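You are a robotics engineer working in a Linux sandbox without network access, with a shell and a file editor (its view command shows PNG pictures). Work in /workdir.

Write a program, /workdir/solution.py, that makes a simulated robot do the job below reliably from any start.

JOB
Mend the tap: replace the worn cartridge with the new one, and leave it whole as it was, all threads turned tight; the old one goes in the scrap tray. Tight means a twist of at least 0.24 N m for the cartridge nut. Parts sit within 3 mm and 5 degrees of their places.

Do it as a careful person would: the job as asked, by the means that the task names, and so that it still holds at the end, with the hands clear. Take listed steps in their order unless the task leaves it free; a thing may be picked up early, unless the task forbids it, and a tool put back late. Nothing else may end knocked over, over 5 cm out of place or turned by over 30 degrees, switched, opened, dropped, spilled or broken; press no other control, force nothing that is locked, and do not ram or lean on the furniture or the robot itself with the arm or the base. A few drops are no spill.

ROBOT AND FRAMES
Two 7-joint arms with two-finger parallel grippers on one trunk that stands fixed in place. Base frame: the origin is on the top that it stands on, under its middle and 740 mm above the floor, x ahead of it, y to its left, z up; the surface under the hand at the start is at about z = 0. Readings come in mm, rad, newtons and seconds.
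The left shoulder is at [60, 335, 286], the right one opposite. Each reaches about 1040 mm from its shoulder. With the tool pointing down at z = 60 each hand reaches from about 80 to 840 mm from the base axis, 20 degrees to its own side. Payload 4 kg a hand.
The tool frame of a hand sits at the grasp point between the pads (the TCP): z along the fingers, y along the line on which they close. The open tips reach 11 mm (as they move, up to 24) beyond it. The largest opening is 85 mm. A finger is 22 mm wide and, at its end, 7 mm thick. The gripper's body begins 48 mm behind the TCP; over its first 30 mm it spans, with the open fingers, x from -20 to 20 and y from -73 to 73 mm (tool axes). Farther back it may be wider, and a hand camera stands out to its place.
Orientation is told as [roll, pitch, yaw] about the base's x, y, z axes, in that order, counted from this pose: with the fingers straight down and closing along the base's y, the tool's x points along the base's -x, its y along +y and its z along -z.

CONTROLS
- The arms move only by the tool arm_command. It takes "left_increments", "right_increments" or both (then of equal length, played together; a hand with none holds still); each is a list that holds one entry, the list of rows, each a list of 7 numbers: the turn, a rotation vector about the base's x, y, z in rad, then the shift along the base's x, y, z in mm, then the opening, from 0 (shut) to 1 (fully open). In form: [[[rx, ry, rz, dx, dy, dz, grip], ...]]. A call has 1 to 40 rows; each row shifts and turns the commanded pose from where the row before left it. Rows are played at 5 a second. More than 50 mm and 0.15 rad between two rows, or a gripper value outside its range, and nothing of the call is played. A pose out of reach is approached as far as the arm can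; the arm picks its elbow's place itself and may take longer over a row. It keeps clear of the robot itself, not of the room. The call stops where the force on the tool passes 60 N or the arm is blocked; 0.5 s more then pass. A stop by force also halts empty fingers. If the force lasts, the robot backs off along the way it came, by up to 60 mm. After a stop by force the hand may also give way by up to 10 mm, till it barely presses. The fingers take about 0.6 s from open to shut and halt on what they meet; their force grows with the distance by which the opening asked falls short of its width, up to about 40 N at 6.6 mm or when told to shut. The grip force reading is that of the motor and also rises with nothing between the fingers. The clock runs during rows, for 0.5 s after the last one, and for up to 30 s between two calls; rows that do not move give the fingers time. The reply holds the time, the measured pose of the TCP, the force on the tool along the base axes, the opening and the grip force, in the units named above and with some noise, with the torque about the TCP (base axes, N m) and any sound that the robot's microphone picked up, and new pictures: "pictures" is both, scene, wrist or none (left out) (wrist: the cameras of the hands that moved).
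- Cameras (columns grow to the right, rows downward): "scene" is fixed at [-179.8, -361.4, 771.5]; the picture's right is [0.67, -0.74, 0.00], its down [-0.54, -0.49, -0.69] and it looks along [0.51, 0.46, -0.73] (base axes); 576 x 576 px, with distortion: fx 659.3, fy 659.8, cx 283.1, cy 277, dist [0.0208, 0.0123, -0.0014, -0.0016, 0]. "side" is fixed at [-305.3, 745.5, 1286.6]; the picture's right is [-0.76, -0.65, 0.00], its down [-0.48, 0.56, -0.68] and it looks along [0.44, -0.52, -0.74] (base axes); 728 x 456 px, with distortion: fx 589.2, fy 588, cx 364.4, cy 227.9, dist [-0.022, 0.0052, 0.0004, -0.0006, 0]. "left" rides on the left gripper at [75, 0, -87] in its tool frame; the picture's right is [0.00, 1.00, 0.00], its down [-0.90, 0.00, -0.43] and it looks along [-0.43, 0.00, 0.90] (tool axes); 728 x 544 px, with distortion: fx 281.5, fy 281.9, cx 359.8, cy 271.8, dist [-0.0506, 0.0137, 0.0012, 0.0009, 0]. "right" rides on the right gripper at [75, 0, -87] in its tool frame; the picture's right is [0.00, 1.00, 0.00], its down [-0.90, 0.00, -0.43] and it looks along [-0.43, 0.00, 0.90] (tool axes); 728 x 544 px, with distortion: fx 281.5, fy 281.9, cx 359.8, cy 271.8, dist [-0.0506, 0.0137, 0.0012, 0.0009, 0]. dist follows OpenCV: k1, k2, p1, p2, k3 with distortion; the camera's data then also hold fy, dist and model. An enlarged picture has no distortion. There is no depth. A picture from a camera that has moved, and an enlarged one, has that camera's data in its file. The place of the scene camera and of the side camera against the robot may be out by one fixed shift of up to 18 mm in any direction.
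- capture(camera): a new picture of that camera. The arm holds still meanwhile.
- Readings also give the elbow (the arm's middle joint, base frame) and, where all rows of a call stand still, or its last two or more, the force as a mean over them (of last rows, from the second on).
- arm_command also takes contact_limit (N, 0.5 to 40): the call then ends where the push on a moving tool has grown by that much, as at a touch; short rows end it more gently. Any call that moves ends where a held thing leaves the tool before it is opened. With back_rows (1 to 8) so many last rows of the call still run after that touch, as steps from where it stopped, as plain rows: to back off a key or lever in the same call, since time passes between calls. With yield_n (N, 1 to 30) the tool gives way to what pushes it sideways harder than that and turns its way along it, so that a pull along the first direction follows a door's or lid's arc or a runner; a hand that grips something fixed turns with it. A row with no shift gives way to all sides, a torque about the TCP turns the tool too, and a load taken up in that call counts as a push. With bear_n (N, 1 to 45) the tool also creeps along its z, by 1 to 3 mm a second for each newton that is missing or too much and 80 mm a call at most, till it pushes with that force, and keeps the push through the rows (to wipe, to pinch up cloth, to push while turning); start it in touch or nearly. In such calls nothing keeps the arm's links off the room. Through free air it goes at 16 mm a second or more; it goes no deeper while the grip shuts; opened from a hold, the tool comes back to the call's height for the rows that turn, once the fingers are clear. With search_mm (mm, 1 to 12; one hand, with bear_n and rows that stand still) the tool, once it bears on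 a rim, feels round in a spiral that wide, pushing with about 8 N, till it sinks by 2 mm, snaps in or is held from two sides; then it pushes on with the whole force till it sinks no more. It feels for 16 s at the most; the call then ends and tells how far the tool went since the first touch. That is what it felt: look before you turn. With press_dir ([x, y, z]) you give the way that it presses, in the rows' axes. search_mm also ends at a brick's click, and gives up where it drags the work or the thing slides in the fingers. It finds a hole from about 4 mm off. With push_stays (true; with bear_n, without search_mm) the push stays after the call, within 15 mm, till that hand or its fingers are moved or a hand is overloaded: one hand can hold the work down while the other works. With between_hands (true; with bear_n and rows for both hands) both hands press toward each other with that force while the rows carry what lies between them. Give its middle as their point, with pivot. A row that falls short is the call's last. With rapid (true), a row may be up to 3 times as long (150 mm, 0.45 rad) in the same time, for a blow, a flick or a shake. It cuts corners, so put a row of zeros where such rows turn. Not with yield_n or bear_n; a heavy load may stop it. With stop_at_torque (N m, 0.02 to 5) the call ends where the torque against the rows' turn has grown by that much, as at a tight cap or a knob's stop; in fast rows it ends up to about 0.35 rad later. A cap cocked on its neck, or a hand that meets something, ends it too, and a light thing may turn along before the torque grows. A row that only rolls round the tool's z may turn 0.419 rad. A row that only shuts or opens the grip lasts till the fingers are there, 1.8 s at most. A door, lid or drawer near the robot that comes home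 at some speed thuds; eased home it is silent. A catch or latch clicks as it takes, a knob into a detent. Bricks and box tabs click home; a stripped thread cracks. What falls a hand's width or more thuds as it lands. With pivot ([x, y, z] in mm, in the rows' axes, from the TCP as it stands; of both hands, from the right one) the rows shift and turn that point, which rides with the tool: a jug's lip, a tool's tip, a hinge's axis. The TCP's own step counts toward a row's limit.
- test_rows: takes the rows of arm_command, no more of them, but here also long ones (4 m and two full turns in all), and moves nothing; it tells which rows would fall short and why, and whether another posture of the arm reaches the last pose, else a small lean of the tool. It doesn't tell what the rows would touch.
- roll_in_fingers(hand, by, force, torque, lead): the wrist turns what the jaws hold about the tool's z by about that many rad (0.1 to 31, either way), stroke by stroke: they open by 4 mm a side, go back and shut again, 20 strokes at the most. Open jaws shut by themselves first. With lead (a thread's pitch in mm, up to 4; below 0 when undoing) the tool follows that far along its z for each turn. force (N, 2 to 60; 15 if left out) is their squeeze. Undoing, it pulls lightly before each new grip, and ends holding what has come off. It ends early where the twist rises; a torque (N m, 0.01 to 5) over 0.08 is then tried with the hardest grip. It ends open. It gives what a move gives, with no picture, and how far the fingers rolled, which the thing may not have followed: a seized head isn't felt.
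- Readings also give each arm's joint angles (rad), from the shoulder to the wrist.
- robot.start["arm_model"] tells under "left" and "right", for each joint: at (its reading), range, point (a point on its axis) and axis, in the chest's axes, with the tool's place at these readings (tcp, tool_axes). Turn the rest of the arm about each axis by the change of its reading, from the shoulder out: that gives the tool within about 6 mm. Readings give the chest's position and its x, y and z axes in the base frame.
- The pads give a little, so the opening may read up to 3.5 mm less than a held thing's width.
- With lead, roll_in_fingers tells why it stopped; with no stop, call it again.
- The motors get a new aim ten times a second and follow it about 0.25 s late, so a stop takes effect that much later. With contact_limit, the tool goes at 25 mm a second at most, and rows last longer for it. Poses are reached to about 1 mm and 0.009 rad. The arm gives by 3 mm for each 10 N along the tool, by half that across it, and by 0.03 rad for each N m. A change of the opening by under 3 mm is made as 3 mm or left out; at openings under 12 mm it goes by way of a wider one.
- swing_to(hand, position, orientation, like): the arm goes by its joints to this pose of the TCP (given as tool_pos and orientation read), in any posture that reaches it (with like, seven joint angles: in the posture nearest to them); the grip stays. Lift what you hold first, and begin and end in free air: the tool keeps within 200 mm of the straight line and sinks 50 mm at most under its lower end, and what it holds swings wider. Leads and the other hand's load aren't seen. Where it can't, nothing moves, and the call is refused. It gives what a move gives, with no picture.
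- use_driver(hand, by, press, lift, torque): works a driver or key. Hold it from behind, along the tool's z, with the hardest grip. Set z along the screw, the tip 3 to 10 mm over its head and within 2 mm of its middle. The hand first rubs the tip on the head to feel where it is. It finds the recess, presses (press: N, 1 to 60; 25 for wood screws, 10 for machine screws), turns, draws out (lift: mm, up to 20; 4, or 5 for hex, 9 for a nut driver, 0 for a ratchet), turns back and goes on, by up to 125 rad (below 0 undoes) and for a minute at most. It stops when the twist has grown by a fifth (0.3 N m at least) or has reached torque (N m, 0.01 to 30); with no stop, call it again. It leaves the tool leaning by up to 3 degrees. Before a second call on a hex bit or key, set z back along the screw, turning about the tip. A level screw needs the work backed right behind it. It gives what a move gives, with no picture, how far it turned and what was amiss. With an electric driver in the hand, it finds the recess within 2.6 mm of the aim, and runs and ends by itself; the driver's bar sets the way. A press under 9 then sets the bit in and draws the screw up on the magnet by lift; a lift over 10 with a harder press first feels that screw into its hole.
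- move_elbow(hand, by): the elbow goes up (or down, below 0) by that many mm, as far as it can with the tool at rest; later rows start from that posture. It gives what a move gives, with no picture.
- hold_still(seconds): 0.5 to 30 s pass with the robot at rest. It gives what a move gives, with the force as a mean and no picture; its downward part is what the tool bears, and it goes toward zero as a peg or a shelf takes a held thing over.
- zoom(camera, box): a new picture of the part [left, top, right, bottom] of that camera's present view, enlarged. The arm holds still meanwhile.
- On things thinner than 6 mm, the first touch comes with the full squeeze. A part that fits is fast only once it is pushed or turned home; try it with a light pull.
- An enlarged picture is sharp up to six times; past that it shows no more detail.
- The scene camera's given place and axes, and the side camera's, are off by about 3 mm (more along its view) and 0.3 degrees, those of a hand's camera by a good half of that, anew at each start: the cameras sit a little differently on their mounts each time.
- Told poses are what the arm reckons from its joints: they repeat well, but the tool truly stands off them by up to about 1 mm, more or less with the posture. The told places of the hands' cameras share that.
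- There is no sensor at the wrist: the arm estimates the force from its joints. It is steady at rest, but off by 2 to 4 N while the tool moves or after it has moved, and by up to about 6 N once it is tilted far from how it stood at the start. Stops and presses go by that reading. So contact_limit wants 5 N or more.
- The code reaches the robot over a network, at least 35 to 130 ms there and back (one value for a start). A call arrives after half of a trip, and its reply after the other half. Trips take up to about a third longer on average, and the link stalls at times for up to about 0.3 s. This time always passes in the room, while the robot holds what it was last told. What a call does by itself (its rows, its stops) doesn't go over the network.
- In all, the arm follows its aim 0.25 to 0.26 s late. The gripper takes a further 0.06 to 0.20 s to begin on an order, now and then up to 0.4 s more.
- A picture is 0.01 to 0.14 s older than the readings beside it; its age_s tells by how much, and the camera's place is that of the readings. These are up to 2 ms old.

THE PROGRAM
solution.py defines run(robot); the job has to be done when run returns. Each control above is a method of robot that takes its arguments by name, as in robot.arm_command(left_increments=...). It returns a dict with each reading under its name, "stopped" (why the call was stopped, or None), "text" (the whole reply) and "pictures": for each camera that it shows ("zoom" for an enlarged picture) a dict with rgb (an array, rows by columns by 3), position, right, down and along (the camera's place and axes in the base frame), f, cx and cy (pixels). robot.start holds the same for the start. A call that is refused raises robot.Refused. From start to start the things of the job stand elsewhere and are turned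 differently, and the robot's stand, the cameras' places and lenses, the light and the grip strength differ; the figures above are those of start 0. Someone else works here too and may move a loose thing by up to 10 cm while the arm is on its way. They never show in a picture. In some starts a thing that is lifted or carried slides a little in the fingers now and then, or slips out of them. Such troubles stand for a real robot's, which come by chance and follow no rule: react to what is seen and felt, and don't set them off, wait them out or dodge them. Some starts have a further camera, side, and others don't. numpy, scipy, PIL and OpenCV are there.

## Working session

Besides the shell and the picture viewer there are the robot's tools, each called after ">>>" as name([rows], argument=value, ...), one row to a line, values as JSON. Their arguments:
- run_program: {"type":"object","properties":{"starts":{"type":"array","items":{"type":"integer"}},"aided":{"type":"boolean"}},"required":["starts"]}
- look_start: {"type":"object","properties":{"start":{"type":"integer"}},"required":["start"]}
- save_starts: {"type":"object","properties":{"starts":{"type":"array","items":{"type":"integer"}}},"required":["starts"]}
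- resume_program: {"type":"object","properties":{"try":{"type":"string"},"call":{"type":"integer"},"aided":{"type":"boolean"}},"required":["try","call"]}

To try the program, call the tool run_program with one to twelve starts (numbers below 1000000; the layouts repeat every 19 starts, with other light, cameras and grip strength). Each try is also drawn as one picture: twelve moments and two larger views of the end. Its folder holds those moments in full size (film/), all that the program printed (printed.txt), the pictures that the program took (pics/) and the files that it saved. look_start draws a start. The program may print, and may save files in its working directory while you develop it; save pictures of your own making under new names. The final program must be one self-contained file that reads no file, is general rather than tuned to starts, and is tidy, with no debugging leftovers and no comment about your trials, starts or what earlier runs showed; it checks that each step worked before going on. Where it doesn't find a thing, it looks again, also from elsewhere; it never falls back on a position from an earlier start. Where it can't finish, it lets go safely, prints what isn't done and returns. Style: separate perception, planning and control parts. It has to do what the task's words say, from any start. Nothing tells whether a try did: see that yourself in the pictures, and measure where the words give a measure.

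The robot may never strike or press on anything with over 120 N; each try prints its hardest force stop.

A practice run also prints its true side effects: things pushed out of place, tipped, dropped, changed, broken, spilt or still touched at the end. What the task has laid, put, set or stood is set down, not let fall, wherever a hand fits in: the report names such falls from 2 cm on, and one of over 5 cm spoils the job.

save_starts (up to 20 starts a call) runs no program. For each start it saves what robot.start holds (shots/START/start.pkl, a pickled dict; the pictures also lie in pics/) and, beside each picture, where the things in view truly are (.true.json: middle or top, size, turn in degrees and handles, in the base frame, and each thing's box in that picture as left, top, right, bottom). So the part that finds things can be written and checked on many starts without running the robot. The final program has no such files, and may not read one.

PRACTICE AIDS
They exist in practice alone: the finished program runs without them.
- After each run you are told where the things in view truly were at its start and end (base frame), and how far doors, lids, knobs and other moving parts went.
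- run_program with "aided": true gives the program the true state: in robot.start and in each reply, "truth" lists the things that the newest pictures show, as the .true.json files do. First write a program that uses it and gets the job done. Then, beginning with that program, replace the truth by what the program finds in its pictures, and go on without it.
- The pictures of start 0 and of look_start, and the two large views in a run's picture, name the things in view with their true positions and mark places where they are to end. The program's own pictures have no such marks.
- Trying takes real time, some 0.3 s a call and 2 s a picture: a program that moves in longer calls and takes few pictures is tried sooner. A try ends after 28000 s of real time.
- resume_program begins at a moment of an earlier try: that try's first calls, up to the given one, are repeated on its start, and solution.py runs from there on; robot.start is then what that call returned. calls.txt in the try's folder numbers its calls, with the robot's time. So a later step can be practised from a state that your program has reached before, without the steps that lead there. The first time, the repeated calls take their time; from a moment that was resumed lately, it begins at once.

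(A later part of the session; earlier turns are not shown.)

```bash
cd /workdir; cat src/60_task.py
```

```text
# ======================================================================================
# The job
# ======================================================================================

TRIES = 10
SURE = 0.35                # the support from which a fit is believed
PLAIN = 0.47               # and from which a search looks no further
NUT_TORQUES = 0.5, 0.65    # N m that end a fast and a slow stroke, well over what counts as tight
SNAP_FORCES = 22, 27, 34   # N, tried in turn to push the dome cover and the lever home
STROKE = 4 * np.pi / 3     # rad that the hand turns the nut back with one grip
ENTRY = {NEW: 38, NUT: 17.3, DOME: 14, LEVER: 11.3}   # mm over its seat where a part first meets the tap
MOST_SKEW = {NEW: 6.5, LEVER: 2.3}   # degrees; the cartridge's pegs keep it nearer than its dots can show
STANDS_PROUD = {NEW: 2.5, NUT: 7.5, DOME: 5, LEVER: 6}  # mm over its seat where it may come to rest unpushed


class Mender:
    def __init__(self, robot):
        self.robot = robot
        self.world = World()
        self.arms = {side: Arm(robot, side) for side in ("left", "right")}
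        self.work_with("right")
        self.tap = None
        self.panorama = []
        self.surveyed = {}
        self.lost = {}
        self.vain_searches = self.nut_turns = 0

    def work_with(self, side):
        self.arm = self.arms[side]
        self.idle = next(arm for arm in self.arms.values() if arm is not self.arm)
        self.planner = Planner(self.world, self.arm.reach)

    def steps(self):
        return [("find the tap, the tray and the new cartridge", self.survey),
                ("take off the lever", lambda: self.put_aside(LEVER)),
                ("take off the dome cover", lambda: self.put_aside(DOME)),
                ("unscrew the nut", lambda: self.put_aside(NUT)),
                ("put the worn cartridge in the scrap tray", self.scrap),
                ("put in the new cartridge", lambda: self.put_on(NEW)),
                ("screw the nut tight", self.fasten),
                ("push on the dome cover", lambda: self.put_on(DOME)),
                ("push on the lever", lambda: self.put_on(LEVER))]

    # ---- Getting about ----------------------------------------------------------------

    def travel(self, goal, *onward):
        """Takes the hand to the goal, if there is a way there and to the poses that come after it."""
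        if self.arm.twisted and any(map(self.take_route, self.planner.perches()[:3])):
            self.arm.straighten()
        self.arm.raise_elbow()
        return self.take_route(goal, *onward)

    def take_route(self, goal, *onward):
        arm = self.arm
        for path in self.planner.routes(arm.pose, goal, arm.opening, arm.load):
            if arm.reaches([*path, *onward]):
                arm.follow(path)
                return True
        arm.reach.barred.append(goal)
        return False

    def make_way(self, *places, gain=40):
        """Swings the idle arm away from the tap and the places, where that gains it so many mm."""
        idle, places = self.idle, [self.tap[:3, 3], *places]
        busy = np.vstack([spaced(p, self.arm.reach.shoulder, 50) for p in places] + places)
        self.mind(idle, self.arm)
        try:
            for goal in Planner(self.world, idle.reach).restings(idle.pose, busy, gain)[:4]:
                path = idle.reach.arc(idle.pose, goal)
                if idle.reaches(path):
                    idle.follow(path)
                    break
        finally:
            self.mind(self.arm, idle)

    def mind(self, moving, still):
        """Notes where one arm stands still, for the other to keep away from it."""
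        self.world.places[OTHER_HAND] = still.pose
        wrist = backed(still.pose, still.reach.hand)[:3, 3]
        moving.reach.other_arm = np.linspace(still.reach.shoulder, wrist, 8)[:, :2]

    def persist(self, step):
        """Runs the step till it ends without a mishap."""
        self.arm.reach.barred.clear()
        for _ in range(TRIES):
            try:
                if step() is not False:
                    return
            except Mishap as mishap:
                print(f"Trying again: {mishap}.")
                self.recover()
        raise Stuck(f"it did not work in {TRIES} tries")

    def recover(self):
        """Leaves the hand empty and in free air; a part that was in it is to be looked for."""
        arm = self.arm
        for _ in range(2):
            if arm.holding:
                try:
                    arm.feel(line(arm.pose, raised(arm.pose, np.clip(230 - arm.pose[2, 3], 1, STAND_OFF)), 10))
                    self.park(self.planner.parking(arm.load.part, self.tap))
                    return
                except Mishap as mishap:
                    print(f"Could not set it aside: {mishap}.")
        self.lower_load()
        if arm.load:
            self.lost[arm.load.part] = carry(arm.pose @ arm.load.pose, arm.load.part.pivot)
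        arm.let_go(max(arm.opening + 8, 30))
        arm.feel(line(arm.pose, backed(arm.pose, np.clip(260 - arm.pose[2, 3], 1, STAND_OFF))))

    def lower_load(self):
        """Lowers what the hand holds till it rests on something."""
        arm = self.arm
        if arm.holding:
            drop = carry(arm.pose @ arm.load.pose, arm.load.part.skin)[:, 2].min()
            with contextlib.suppress(Mishap):
                arm.feel(line(arm.pose, raised(arm.pose, -drop), 3), contact_limit=7)

    # ---- Survey -----------------------------------------------------------------------

    def survey(self):
        views = [arm.first_view for arm in self.arms.values()]
        for view in views:
            self.world.table.add(view)
        self.persist(lambda: self.find_tap(views))
        picture = self.robot.start["pictures"]["scene"]
        tray = find_box(TRAY, "red", [*views, View(picture, pose(), white_balance(picture))], [])
        places = [self.tap[:3, 3], *blue_spots(views)[:1]]
        if tray is not None:
            places.append(tray[:3, 3])
            self.world.table.leave_out(TRAY, tray)
        self.work_with(choose_side(self.robot.start, places))
        self.persist(lambda: self.rest_idle_arm(places))
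        self.persist(self.circle_the_tap)
        self.place_tap(self.panorama)
        fixtures = {BLOCK: find_box(BLOCK, "wood", self.panorama, self.world.others()),
                    LEAFLET: find_leaflet(self.tap, self.panorama, self.world.others())}
        self.world.places.update({shape: T for shape, T in fixtures.items() if T is not None})
        self.persist(lambda: self.find_tray(list(self.panorama)))
        for shape, T in self.world.others(OTHER_HAND):
            self.world.table.leave_out(shape, T)
        self.surveyed, self.lost[NEW] = dict(self.world.places), None
        self.persist(lambda: self.search(NEW))
        self.surveyed[NEW] = self.world.places[NEW]
        self.world.table.leave_out(NEW, self.world.places[NEW])

    def find_tap(self, views):
        self.tap = self.explore(views, find_tap, "tap")
        self.place_tap(views)

    def find_tray(self, views):
        self.world.places[TRAY] = self.explore(
            views, lambda views: find_box(TRAY, "red", views, self.world.others()), "scrap tray")

    def place_tap(self, views):
        self.world.places.update({SLAB: self.tap, BODY: self.tap})
        self.world.places.update({part: self.seat(part) for part in (WORN, NUT, DOME, LEVER)})
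        self.world.places[SPOUT] = find_spout(self.tap, views)
        self.world.table.leave_out(SLAB, self.tap)

    def seat(self, part):
        return raised(self.tap, part.seat)

    def explore(self, views, find, name):
        """Adds views from new places over the table till `find` gives something."""
        for _ in range(10):
            found = find(views)
            if found is not None:
                return found
            goal = self.planner.lookout([view.hand for view in views])
            if goal is None:
                break
            if self.travel(goal):
                views.append(self.arm.look())
                self.world.table.add(views[-1])
        raise Stuck(f"the {name} is nowhere to be seen")

    def map_round(self, T):
        for goal in self.planner.viewpoints(T[:3, 3] * (1, 1, 0), 270, 4):
            if self.travel(goal):
                self.world.table.add(self.arm.look())

    def rest_idle_arm(self, places):
        """Draws the idle arm in toward its shoulder and swings it away from the work as far as it sees room."""
        idle = self.idle
        idle.straighten()
        radius, azimuth, _, yaw = idle.reach.polar(idle.pose)[:4]
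        idle.follow(idle.reach.arc(idle.pose, idle.reach.from_polar([min(radius, 280), azimuth, 440, yaw, 0, 0, 0])))
        for _ in range(4):
            self.world.table.add(idle.look())
            self.make_way(*places, gain=5)

    def circle_the_tap(self):
        """Turns the hand over the tap, high for the lie of the table and low for the lever's
        dots, which tell how the camera sits on the hand and just where the tap's axis is."""
        arm, sightings, panorama = self.arm, [], []
        dots = carry(self.seat(LEVER), LEVER.dots.mean(0))
        arm.go(raised(arm.pose, max(1, 350 - arm.pose[2, 3])), 30)
        arm.straighten()
        first = np.sign(arm.reach.posture(arm.pose)[3])
        tour = [(330, roll) for roll in (2.4, 1.2, 0, -1.2, -2.4)] + [(225, roll) for roll in (-2.3, -0.8, 0.8, 2.3)]
        for z, roll in tour:
            goal = arm.reach.over(np.r_[dots[:2], z], first * roll)
            while np.isinf(arm.reach.strain(goal)) and goal[2, 3] > 230:
                goal = raised(goal, -10)
            if not panorama:
                arm.follow(arm.reach.arc(arm.pose, raised(goal, 20)))
            arm.follow(arm.reach.arc(arm.pose, goal))
            if z > 300:
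                panorama.append(arm.look())
                self.world.table.add(panorama[-1])
            view = arm.look_at(dots, 25)
            sightings += [(view, pixels) for pixels, T in dot_pairs(view) if apart(T, self.seat(LEVER))[0] < 15][:1]
        if len(sightings) < 6:
            raise Mishap("the lever's dots don't show")
        arm.slant, axis, misfit = calibrate(sightings)
        if misfit > 0.6:
            raise Mishap("the views of the lever's dots disagree")
        for view in panorama:
            view.place(view.told @ arm.slant)
        slab = refine(SLAB, self.tap, panorama, self.world.others(SLAB), STANDING, np.eye(3), 5)
        self.tap, self.panorama = upright(np.r_[axis, 0], yaw_of(slab.pose)), panorama

    # ---- Finding a part ---------------------------------------------------------------

    def look_at(self, part, T):
        return self.arm.look_at(carry(T, part.middle), part.radius + 10)

    def lose(self, part, why):
        self.lost[part] = carry(self.world.places.pop(part), part.pivot)
        raise Mishap(why)

    def sight(self, part, standing=True):
        """Fits the part where it is believed to be, from where the hand is; else it is lost."""
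        T, others = self.world.places[part], self.world.others(part)
        views = [self.look_at(part, T)]
        fit = (locate_standing if standing and tilt_of(T) < 1e-3 else locate_near)(part, T, views, others)
        if fit.support < SURE:
            self.lose(part, f"the {part.name} is not where it was")
        return nearest_alike(part, fit.pose, T)

    def search(self, part):
        """Looks for a lost part till it is plainly seen, or else takes the best of what was seen."""
        self.arm.jaws(WIDEST)
        best = NO_FIT
        for fit in self.candidates(part, self.lost[part]):
            best = max(best, fit, key=lambda fit: fit.support)
            if best.support >= PLAIN:
                break
        if best.support < SURE:
            self.vain_searches += 1
            raise (Mishap if self.vain_searches < 3 else Stuck)(f"the {part.name} was not found")
        self.world.places[part] = self.world.at_rest(part, best.pose)
        del self.lost[part]

    def candidates(self, part, last):
        """Fits of a part that was last at the given point, at one likely spot after the other."""
        if last is not None and norm(last[:2] - self.tap[:2, 3]) < 30 and last[2] > 85:
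            yield self.examine(part, self.seat(part)[:3, 3] + part.pivot, part.seat + np.arange(0, 42, 3.0))
        tried = []
        for spot in self.likely_spots(part, last):
            if all(norm(spot[:2] - other[:2]) > 12 for other in tried):
                tried.append(spot)
                levels = self.world.levels_near(spot)
                yield self.examine(part, np.r_[spot[:2], levels[-1] + 15], levels)

    def likely_spots(self, part, last):
        """Where the part was last; then what has changed since the survey, as seen from the places
        of the survey and at last from others."""
        if last is None:
            yield from blue_spots(self.panorama)[:2]
        elif last[2] < 70:
            yield last
        known = [(shape, T) for shape, T in (*self.world.others(), *self.surveyed.items())
                 if isinstance(shape, Part) and shape is not part or shape in (BODY, SPOUT)]
        pairs = []
        for least, views in ((0.1, self.panorama[::2]), (0.04, self.panorama[1::2])):
            pairs += [(before, self.arm.look()) for before in views if self.travel(before.hand)]
            latest = [now for _, now in pairs]
            moved, places = self.moved_tray(latest), self.world.resting_places(self.tap[:3, 3])
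            yield from blue_spots(latest)[:1] if part is NEW else []
            yield from changed_spots(pairs, known + moved, places, least)
        visited = [view.hand for view in self.panorama]
        for _ in range(4):
            visited.append(self.planner.lookout(visited))
            if visited[-1] is None:
                break
            if self.travel(visited[-1]):
                now = self.arm.look()
                before = min(self.panorama, key=lambda view: norm(view.eye - now.eye))
                yield from changed_spots([(before, now)], self.world.others(), places, 0.12)[:2]

    def moved_tray(self, views):
        """Notes where the views show the tray; lists its walls if they have moved since the survey."""
        T, before = find_box(TRAY, "red", views, self.world.others(TRAY)), self.surveyed[TRAY]
        if T is None or apart(T, before)[0] < 3 and abs(wrap(yaw_of(T) - yaw_of(before), np.pi)) < 0.04:
            return []
        self.world.places[TRAY] = T
        return [(TRAY_WALLS, T)]

    def examine(self, part, spot, levels):
        """Looks at a spot from several sides, and fits the part to what lies there."""
        views = []
        self.make_way(spot)
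        for goal in self.planner.viewpoints(spot, 130, 3):
            if self.travel(goal):
                views.append(self.arm.look_at(spot, part.radius + 28))
        fit = locate_anyhow(part, spot, levels, views, self.world.others(part)) if len(views) > 1 else NO_FIT
< truncated lines 309-344 >
...k
            hand = self.world.places[part] @ grasp.pose
            if self.travel(backed(hand, STAND_OFF), hand):
                return grasp
        return None

    def take_hold(self, part, grasp):
        """Shuts the fingers on the part ahead. None if it has moved and needs a new plan."""
        arm = self.arm
        believed = self.world.places[part]
        arm.jaws(grasp.width + grasp.gap)
        T = self.world.places[part] = self.world.at_rest(part, self.sight(part))
        distance, angle = apart(T, believed)
        cramped = np.isinf(self.planner.tightness(part, T, grasp._replace(reserve=grasp.reserve - 2)))
        if distance > 5 or angle > 0.15 or cramped:
            return None
        hand = T @ grasp.pose
        arm.go(backed(hand, 32))
        try:
            arm.go(hand, 5, contact_limit=9)
        except Mishap:
            self.lose(part, f"the fingers met something on their way round the {part.name}")
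        arm.settle(hand)
        arm.jaws(0)
        if not -7 < arm.opening - grasp.width < 2.5:
            self.lose(part, f"the fingers did not close on the {part.name} as they should")
        held = inverse(arm.pose) @ T
        return Load(part, shifted(held, -EY * carry(held, part.pivot)[1]))

    def pick(self, part, grasp):
        """Takes the part and lifts it clear; tells False if it had moved and needs a new plan."""
        arm = self.arm
        load = self.take_hold(part, grasp)
        if not load:
            return False
        if part is NUT and self.sits_level(NUT):
            self.unscrew(grasp.width)
        del self.world.places[part]
        arm.load, hand = load, arm.pose
        out = self.planner.way_out(hand, arm.opening, load)
        path = line(hand, raised(hand, STAND_OFF) if out is None else out, 3)
        arm.follow(path[:5] + path[-1:4:-3][::-1])
        self.check_load()
        return True

    def grip_nut_anew(self, width, way):
        """Moves the grip on by whole flats, so that the wrist can then turn a full stroke that way."""
        arm = self.arm
        hand = arm.pose
        back = way * FLATS[1] * np.floor((way * arm.reach.posture(hand)[3] + 2.5) / FLATS[1])
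        arm.jaws(width + JAW_GAP)
        arm.roll(-back)
        arm.raise_elbow()
        arm.settle(hand_down(np.r_[self.tap[:2, 3], hand[2, 3]], yaw_of(hand) - back))
        arm.jaws(0)

    def screw_down(self, width):
        """Turns the held nut on, stroke by stroke; tells whether it came to stand against the full twist."""
        arm = self.arm
        for _ in range(9):
            for angle, pitch, pace, torque in zip((STROKE, 0.4), (THREAD_PITCH, 0), (0.15, 0.04), NUT_TORQUES):
                self.grip_nut_anew(width, -1)
                roll = arm.reach.posture(arm.pose)[3]
                stop = arm.roll(-angle, pitch, pace, stop_at_torque=torque)
                self.nut_turns += (roll - arm.reach.posture(arm.pose)[3]) / (2 * np.pi)
                if not stop:
                    break
            else:
                return True
        return False

    def unscrew(self, width):
        """Turns the held nut back, stroke by stroke, till a light pull takes it off its thread."""
        arm = self.arm
        for _ in range(9):
            self.grip_nut_anew(width, 1)
            hand, lead = arm.pose, THREAD_PITCH * STROKE / (2 * np.pi)
            arm.feel([raised(hand, 1)])
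            if arm.roll(STROKE, THREAD_PITCH):
                raise Mishap("the nut does not turn")
            low = arm.pose[2, 3]
            if not arm.feel(line(arm.pose, raised(arm.pose, 7), 1.5), contact_limit=9) and arm.pose[2, 3] > low + 4.5:
                return
            arm.feel([raised(arm.pose, hand[2, 3] + lead - arm.pose[2, 3])])
        raise Mishap("the nut does not come off its thread")

    def placing(self, targets):
        """The best of the targets for the load as it is held, or None."""
        load = self.arm.load
        placing = self.planner.placing(load.part, Grasp(inverse(load.pose), self.arm.opening, 0.3), targets)
        return placing and placing[1]

    def head_for(self, targets, height):
        """Carries the load to stand off from the best target that there is a way to; gives that target."""
        arm = self.arm
        for _ in range(2 * TRIES):
            target = self.placing(targets())
            if target is None:
                break
            if apart(arm.pose @ arm.load.pose, raised(target, height))[0] < 20:
                return target
            hand = target @ inverse(arm.load.pose)
            if self.travel(backed(hand, STAND_OFF), hand) and self.check_load():
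                if targets != self.planner.scrapping or self.check_tray():
                    return target
        raise Mishap(f"the {arm.load.part.name} can't be put there as it is held")

    def bring_over(self, targets, height):
        """Carries the load to so many mm over the best of the targets, and gives that target."""
        arm = self.arm
        for _ in range(5):
            target = self.head_for(targets, height)
            over = raised(target, height)
            arm.go(over @ inverse(arm.load.pose), 5, contact_limit=12)
            self.check_load()
            distance, angle = apart(arm.pose @ arm.load.pose, over)
            if distance < 2 and angle < 0.06:
                arm.settle(over @ inverse(arm.load.pose))
                return target
        raise Mishap(f"the {arm.load.part.name} keeps sliding in the fingers")

    def lower_to(self, target, force=6):
        """Lowers the load gently till it rests; gives how far over the target that is."""
        arm = self.arm
        arm.feel(line(arm.pose, raised(target, -2) @ inverse(arm.load.pose), 2), contact_limit=force)
        return (arm.pose @ arm.load.pose)[2, 3] - target[2, 3]

    def lower_into(self, seats):
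        """Lowers the load into one of its seats, afresh where it catches; gives the pose it rests in."""
        arm, part = self.arm, self.arm.load.part
        for force in (6, 8, 9):
            target = self.bring_over(seats, ENTRY[part] + 8)
            proud = self.lower_to(target, force)
            if proud < STANDS_PROUD[part]:
                return raised(target, proud if part is NUT else 0)
            arm.go(raised(arm.pose, ENTRY[part] + 8 - proud), 4)
        raise Mishap(f"the {part.name} stopped {proud:.1f} mm short of its seat")

    def release(self, T):
        self.world.places[self.arm.load.part] = T
        self.arm.let_go(self.arm.opening + JAW_GAP)
        self.arm.go(backed(self.arm.pose, STAND_OFF))

    def set_down(self, targets):
        """Puts the load on the best of the targets; if it has to go there tipped, it is to be looked for."""
        part = self.arm.load.part
        target = self.bring_over(targets, 12)
        if self.lower_to(target) > 3:
            raise Mishap(f"the {part.name} met something on its way down")
        if tilt_of(target) > 0.05:
            self.release(target)
            self.lost[part] = carry(self.world.places.pop(part), part.pivot)
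        else:
            level = max(z for z in self.world.levels_near(target[:3, 3]) if z < target[2, 3] + 1)
            self.release(raised(target, level - target[2, 3]))
            self.world.places[part] = self.sight(part)

    def park(self, spots):
        self.set_down(lambda: spots)

    def fetch(self, part, targets, pitch=np.pi):
        """Picks the part up so that it can go to one of the targets. Where one grasp can't do
        that, it stands the part on the table instead, and tells False."""
        if part in self.lost:
            self.search(part)
        self.make_way(*(self.world.places[thing][:3, 3] for thing in ((part, TRAY) if part is WORN else (part,))))
        grasp = self.approach(part, targets(), pitch)
        if grasp:
            return self.pick(part, grasp)
        if on_its_side(part, self.world.places[part]) and self.stroke(part, self.planner.topplings(part)):
            return False
        spots = self.planner.parking(part, self.tap)
        if spots and tilt_of(self.world.places[part]) > 2:  # to turn it over, the hand needs room to lie down
            self.map_round(spots[0].pose)
            spots = self.planner.parking(part, self.tap)
        grasp = self.approach(part, spots)
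        if grasp is None:
            self.make_room(part, spots)
        elif self.pick(part, grasp):
            self.park(spots)
        return False

    def make_room(self, part, spots):
        """For a part that can't be taken where it lies: maps the table round it more fully, and
        if that shows no way either, drags the part into the open."""
        T = self.world.places[part]
        self.map_round(T)
        self.world.table.leave_out(part, T)
        if not self.approach(part, spots) and not self.stroke(part, self.planner.drags(part, spots)):
            raise Stuck(f"there is no way to take hold of the {part.name}")

    def stroke(self, part, strokes):
        """Draws the part along in the first of the strokes that there is a way to; tells whether there was one."""
        arm = self.arm
        for hand, shift in () if self.on_tap(part) else strokes:
            arm.jaws(DRAG_OPENING)
            if self.travel(backed(hand, STAND_OFF), hand, shifted(hand, shift)):
                self.lost[part] = carry(shifted(self.world.places.pop(part), shift), part.pivot)
                arm.go(backed(hand, 10))
                arm.feel(line(arm.pose, hand, 2) + line(hand, raised(hand, -12), 2), contact_limit=7)
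                arm.drag(shift)
                arm.go(backed(arm.pose, STAND_OFF))
                return True
        return False

    # ---- The steps --------------------------------------------------------------------

    def put_aside(self, part):
        def step():
            if part in self.lost:
                self.search(part)
            if not self.on_tap(part):
                return True
            if self.fetch(part, lambda: self.planner.parking(part, self.tap), 0.01):
                self.park(self.planner.parking(part, self.tap))
            return False

        self.persist(step)

    def scrap(self):
        def step():
            if WORN in self.lost:
                self.search(WORN)
            in_tray = carry(inverse(self.world.places[TRAY]) @ self.world.places[WORN], WORN.middle)
            if np.all(np.abs(in_tray) < (55, 40, 45)):
                return True
            if self.fetch(WORN, self.planner.scrapping):
                self.set_down(self.planner.scrapping)
            return False

        self.persist(step)

    def put_on(self, part):
        def seats():
            turns = np.arange(0, 2 * np.pi, np.pi / 6) if part in (NUT, DOME) else [0]
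            return [Target(self.seat(part) @ upright((0, 0, 0), a), 0.5 * (a > 0)) for a in turns]

        def step():
            if not self.fetch(part, seats, 0.3):
                return False
            self.arm.snapped = False
            T = self.lower_into(seats)
            if part is LEVER:
                self.arm.press(SNAP_FORCES[0])
            self.release(T)
            if part in (DOME, LEVER):
                self.snap_home(part)
            self.check_seated(part)

        self.persist(step)

    def snap_home(self, part):
        """Pushes on the part's top with both fingertips till it is heard to snap."""
        arm = self.arm
        for force in SNAP_FORCES:
            if arm.snapped:
                return
            top = raised(self.seat(part), part.solids[0].rims[:, 1].max() + tip_reach(22))
            hand = min((top @ hand_down((0, 0, 0), a) for a in (0, np.pi)), key=arm.reach.strain)
            arm.jaws(22)
            if self.travel(raised(hand, 40), hand):
                arm.go(raised(hand, STANDS_PROUD[part] + 2))
                arm.feel(line(arm.pose, hand, 1.5), contact_limit=6)
                arm.press(force)
                arm.feel(line(arm.pose, raised(hand, 20)))
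                arm.go(raised(hand, STAND_OFF))
        if not arm.snapped:
            raise Mishap(f"the {part.name} has not snapped home")

    def check_seated(self, part):
        """Sees that the part sits in the tap, and the right way round. What has snapped home is level."""
        self.arm.jaws(max(self.arm.opening, 60))
        T = self.world.places[part] = self.sight(part, standing=part in (DOME, LEVER))
        askew = abs(wrap(yaw_of(T) - yaw_of(self.tap))) > np.radians(MOST_SKEW.get(part, 180))
        if askew or not self.sits_level(part):
            raise Mishap(f"the {part.name} is not in its seat")
        if part is not NUT:
            self.world.places[part] = self.seat(part)

    def fasten(self):
        def step():
            if NUT in self.lost:
                self.search(NUT)
            if not self.sits_level(NUT):
                self.put_on(NUT)
                self.nut_turns = 0
            grasp = self.approach(NUT, [Target(self.world.places[NUT])], 0.01)
            if not grasp or not self.take_hold(NUT, grasp):
                return False
            tight = self.screw_down(grasp.width)
            self.arm.let_go(grasp.width + JAW_GAP)
            self.arm.go(backed(self.arm.pose, STAND_OFF))
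            if tight and self.nut_turns > THREAD_TURNS - 0.5:
                self.world.places[NUT] = self.seat(NUT)
                return True
            print("Trying again: the nut has not run down its whole thread.")
            self.put_aside(NUT)
            return False

        self.persist(step)

    def sits_level(self, part):
        off = inverse(self.seat(part)) @ self.world.places[part]
        return tilt_of(off) < 0.075 and norm(off[:2, 3]) < 3 and -3 < off[2, 3] < STANDS_PROUD[part]

    def on_tap(self, part):
        T = self.world.places[part]
        return norm(T[:2, 3] - self.tap[:2, 3]) < 45 and T[2, 3] > 70

    def stand_clear(self):
        if self.arm.load:
            self.recover()
        self.arm.feel(line(self.arm.pose, raised(self.arm.pose, max(1, 300 - self.arm.pose[2, 3]))))


def nearest_alike(part, T, like):
    """Of the poses in which the part is the same as at T, the one nearest to `like`."""
    if part.dots is not None:
        return T
    spin = yaw_of(inverse(T) @ like)
    return T @ upright((0, 0, 0), spin - wrap(spin, part.period) if part.period else spin)


def run(robot):
    mender = Mender(robot)
    steps = mender.steps()
    for done, (name, step) in enumerate(steps):
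        try:
            step()
        except Exception as trouble:  # whatever it is, the hand has to let go and stand clear
            print(f"Could not {name}: {trouble}.")
            print("Not done: " + "; ".join(name for name, _ in steps[done:]) + ".")
            break
    else:
        print("The tap is mended.")
    try:
        mender.stand_clear()
    except Mishap as mishap:
        print(f"Could not draw the hand clear: {mishap}.")
```

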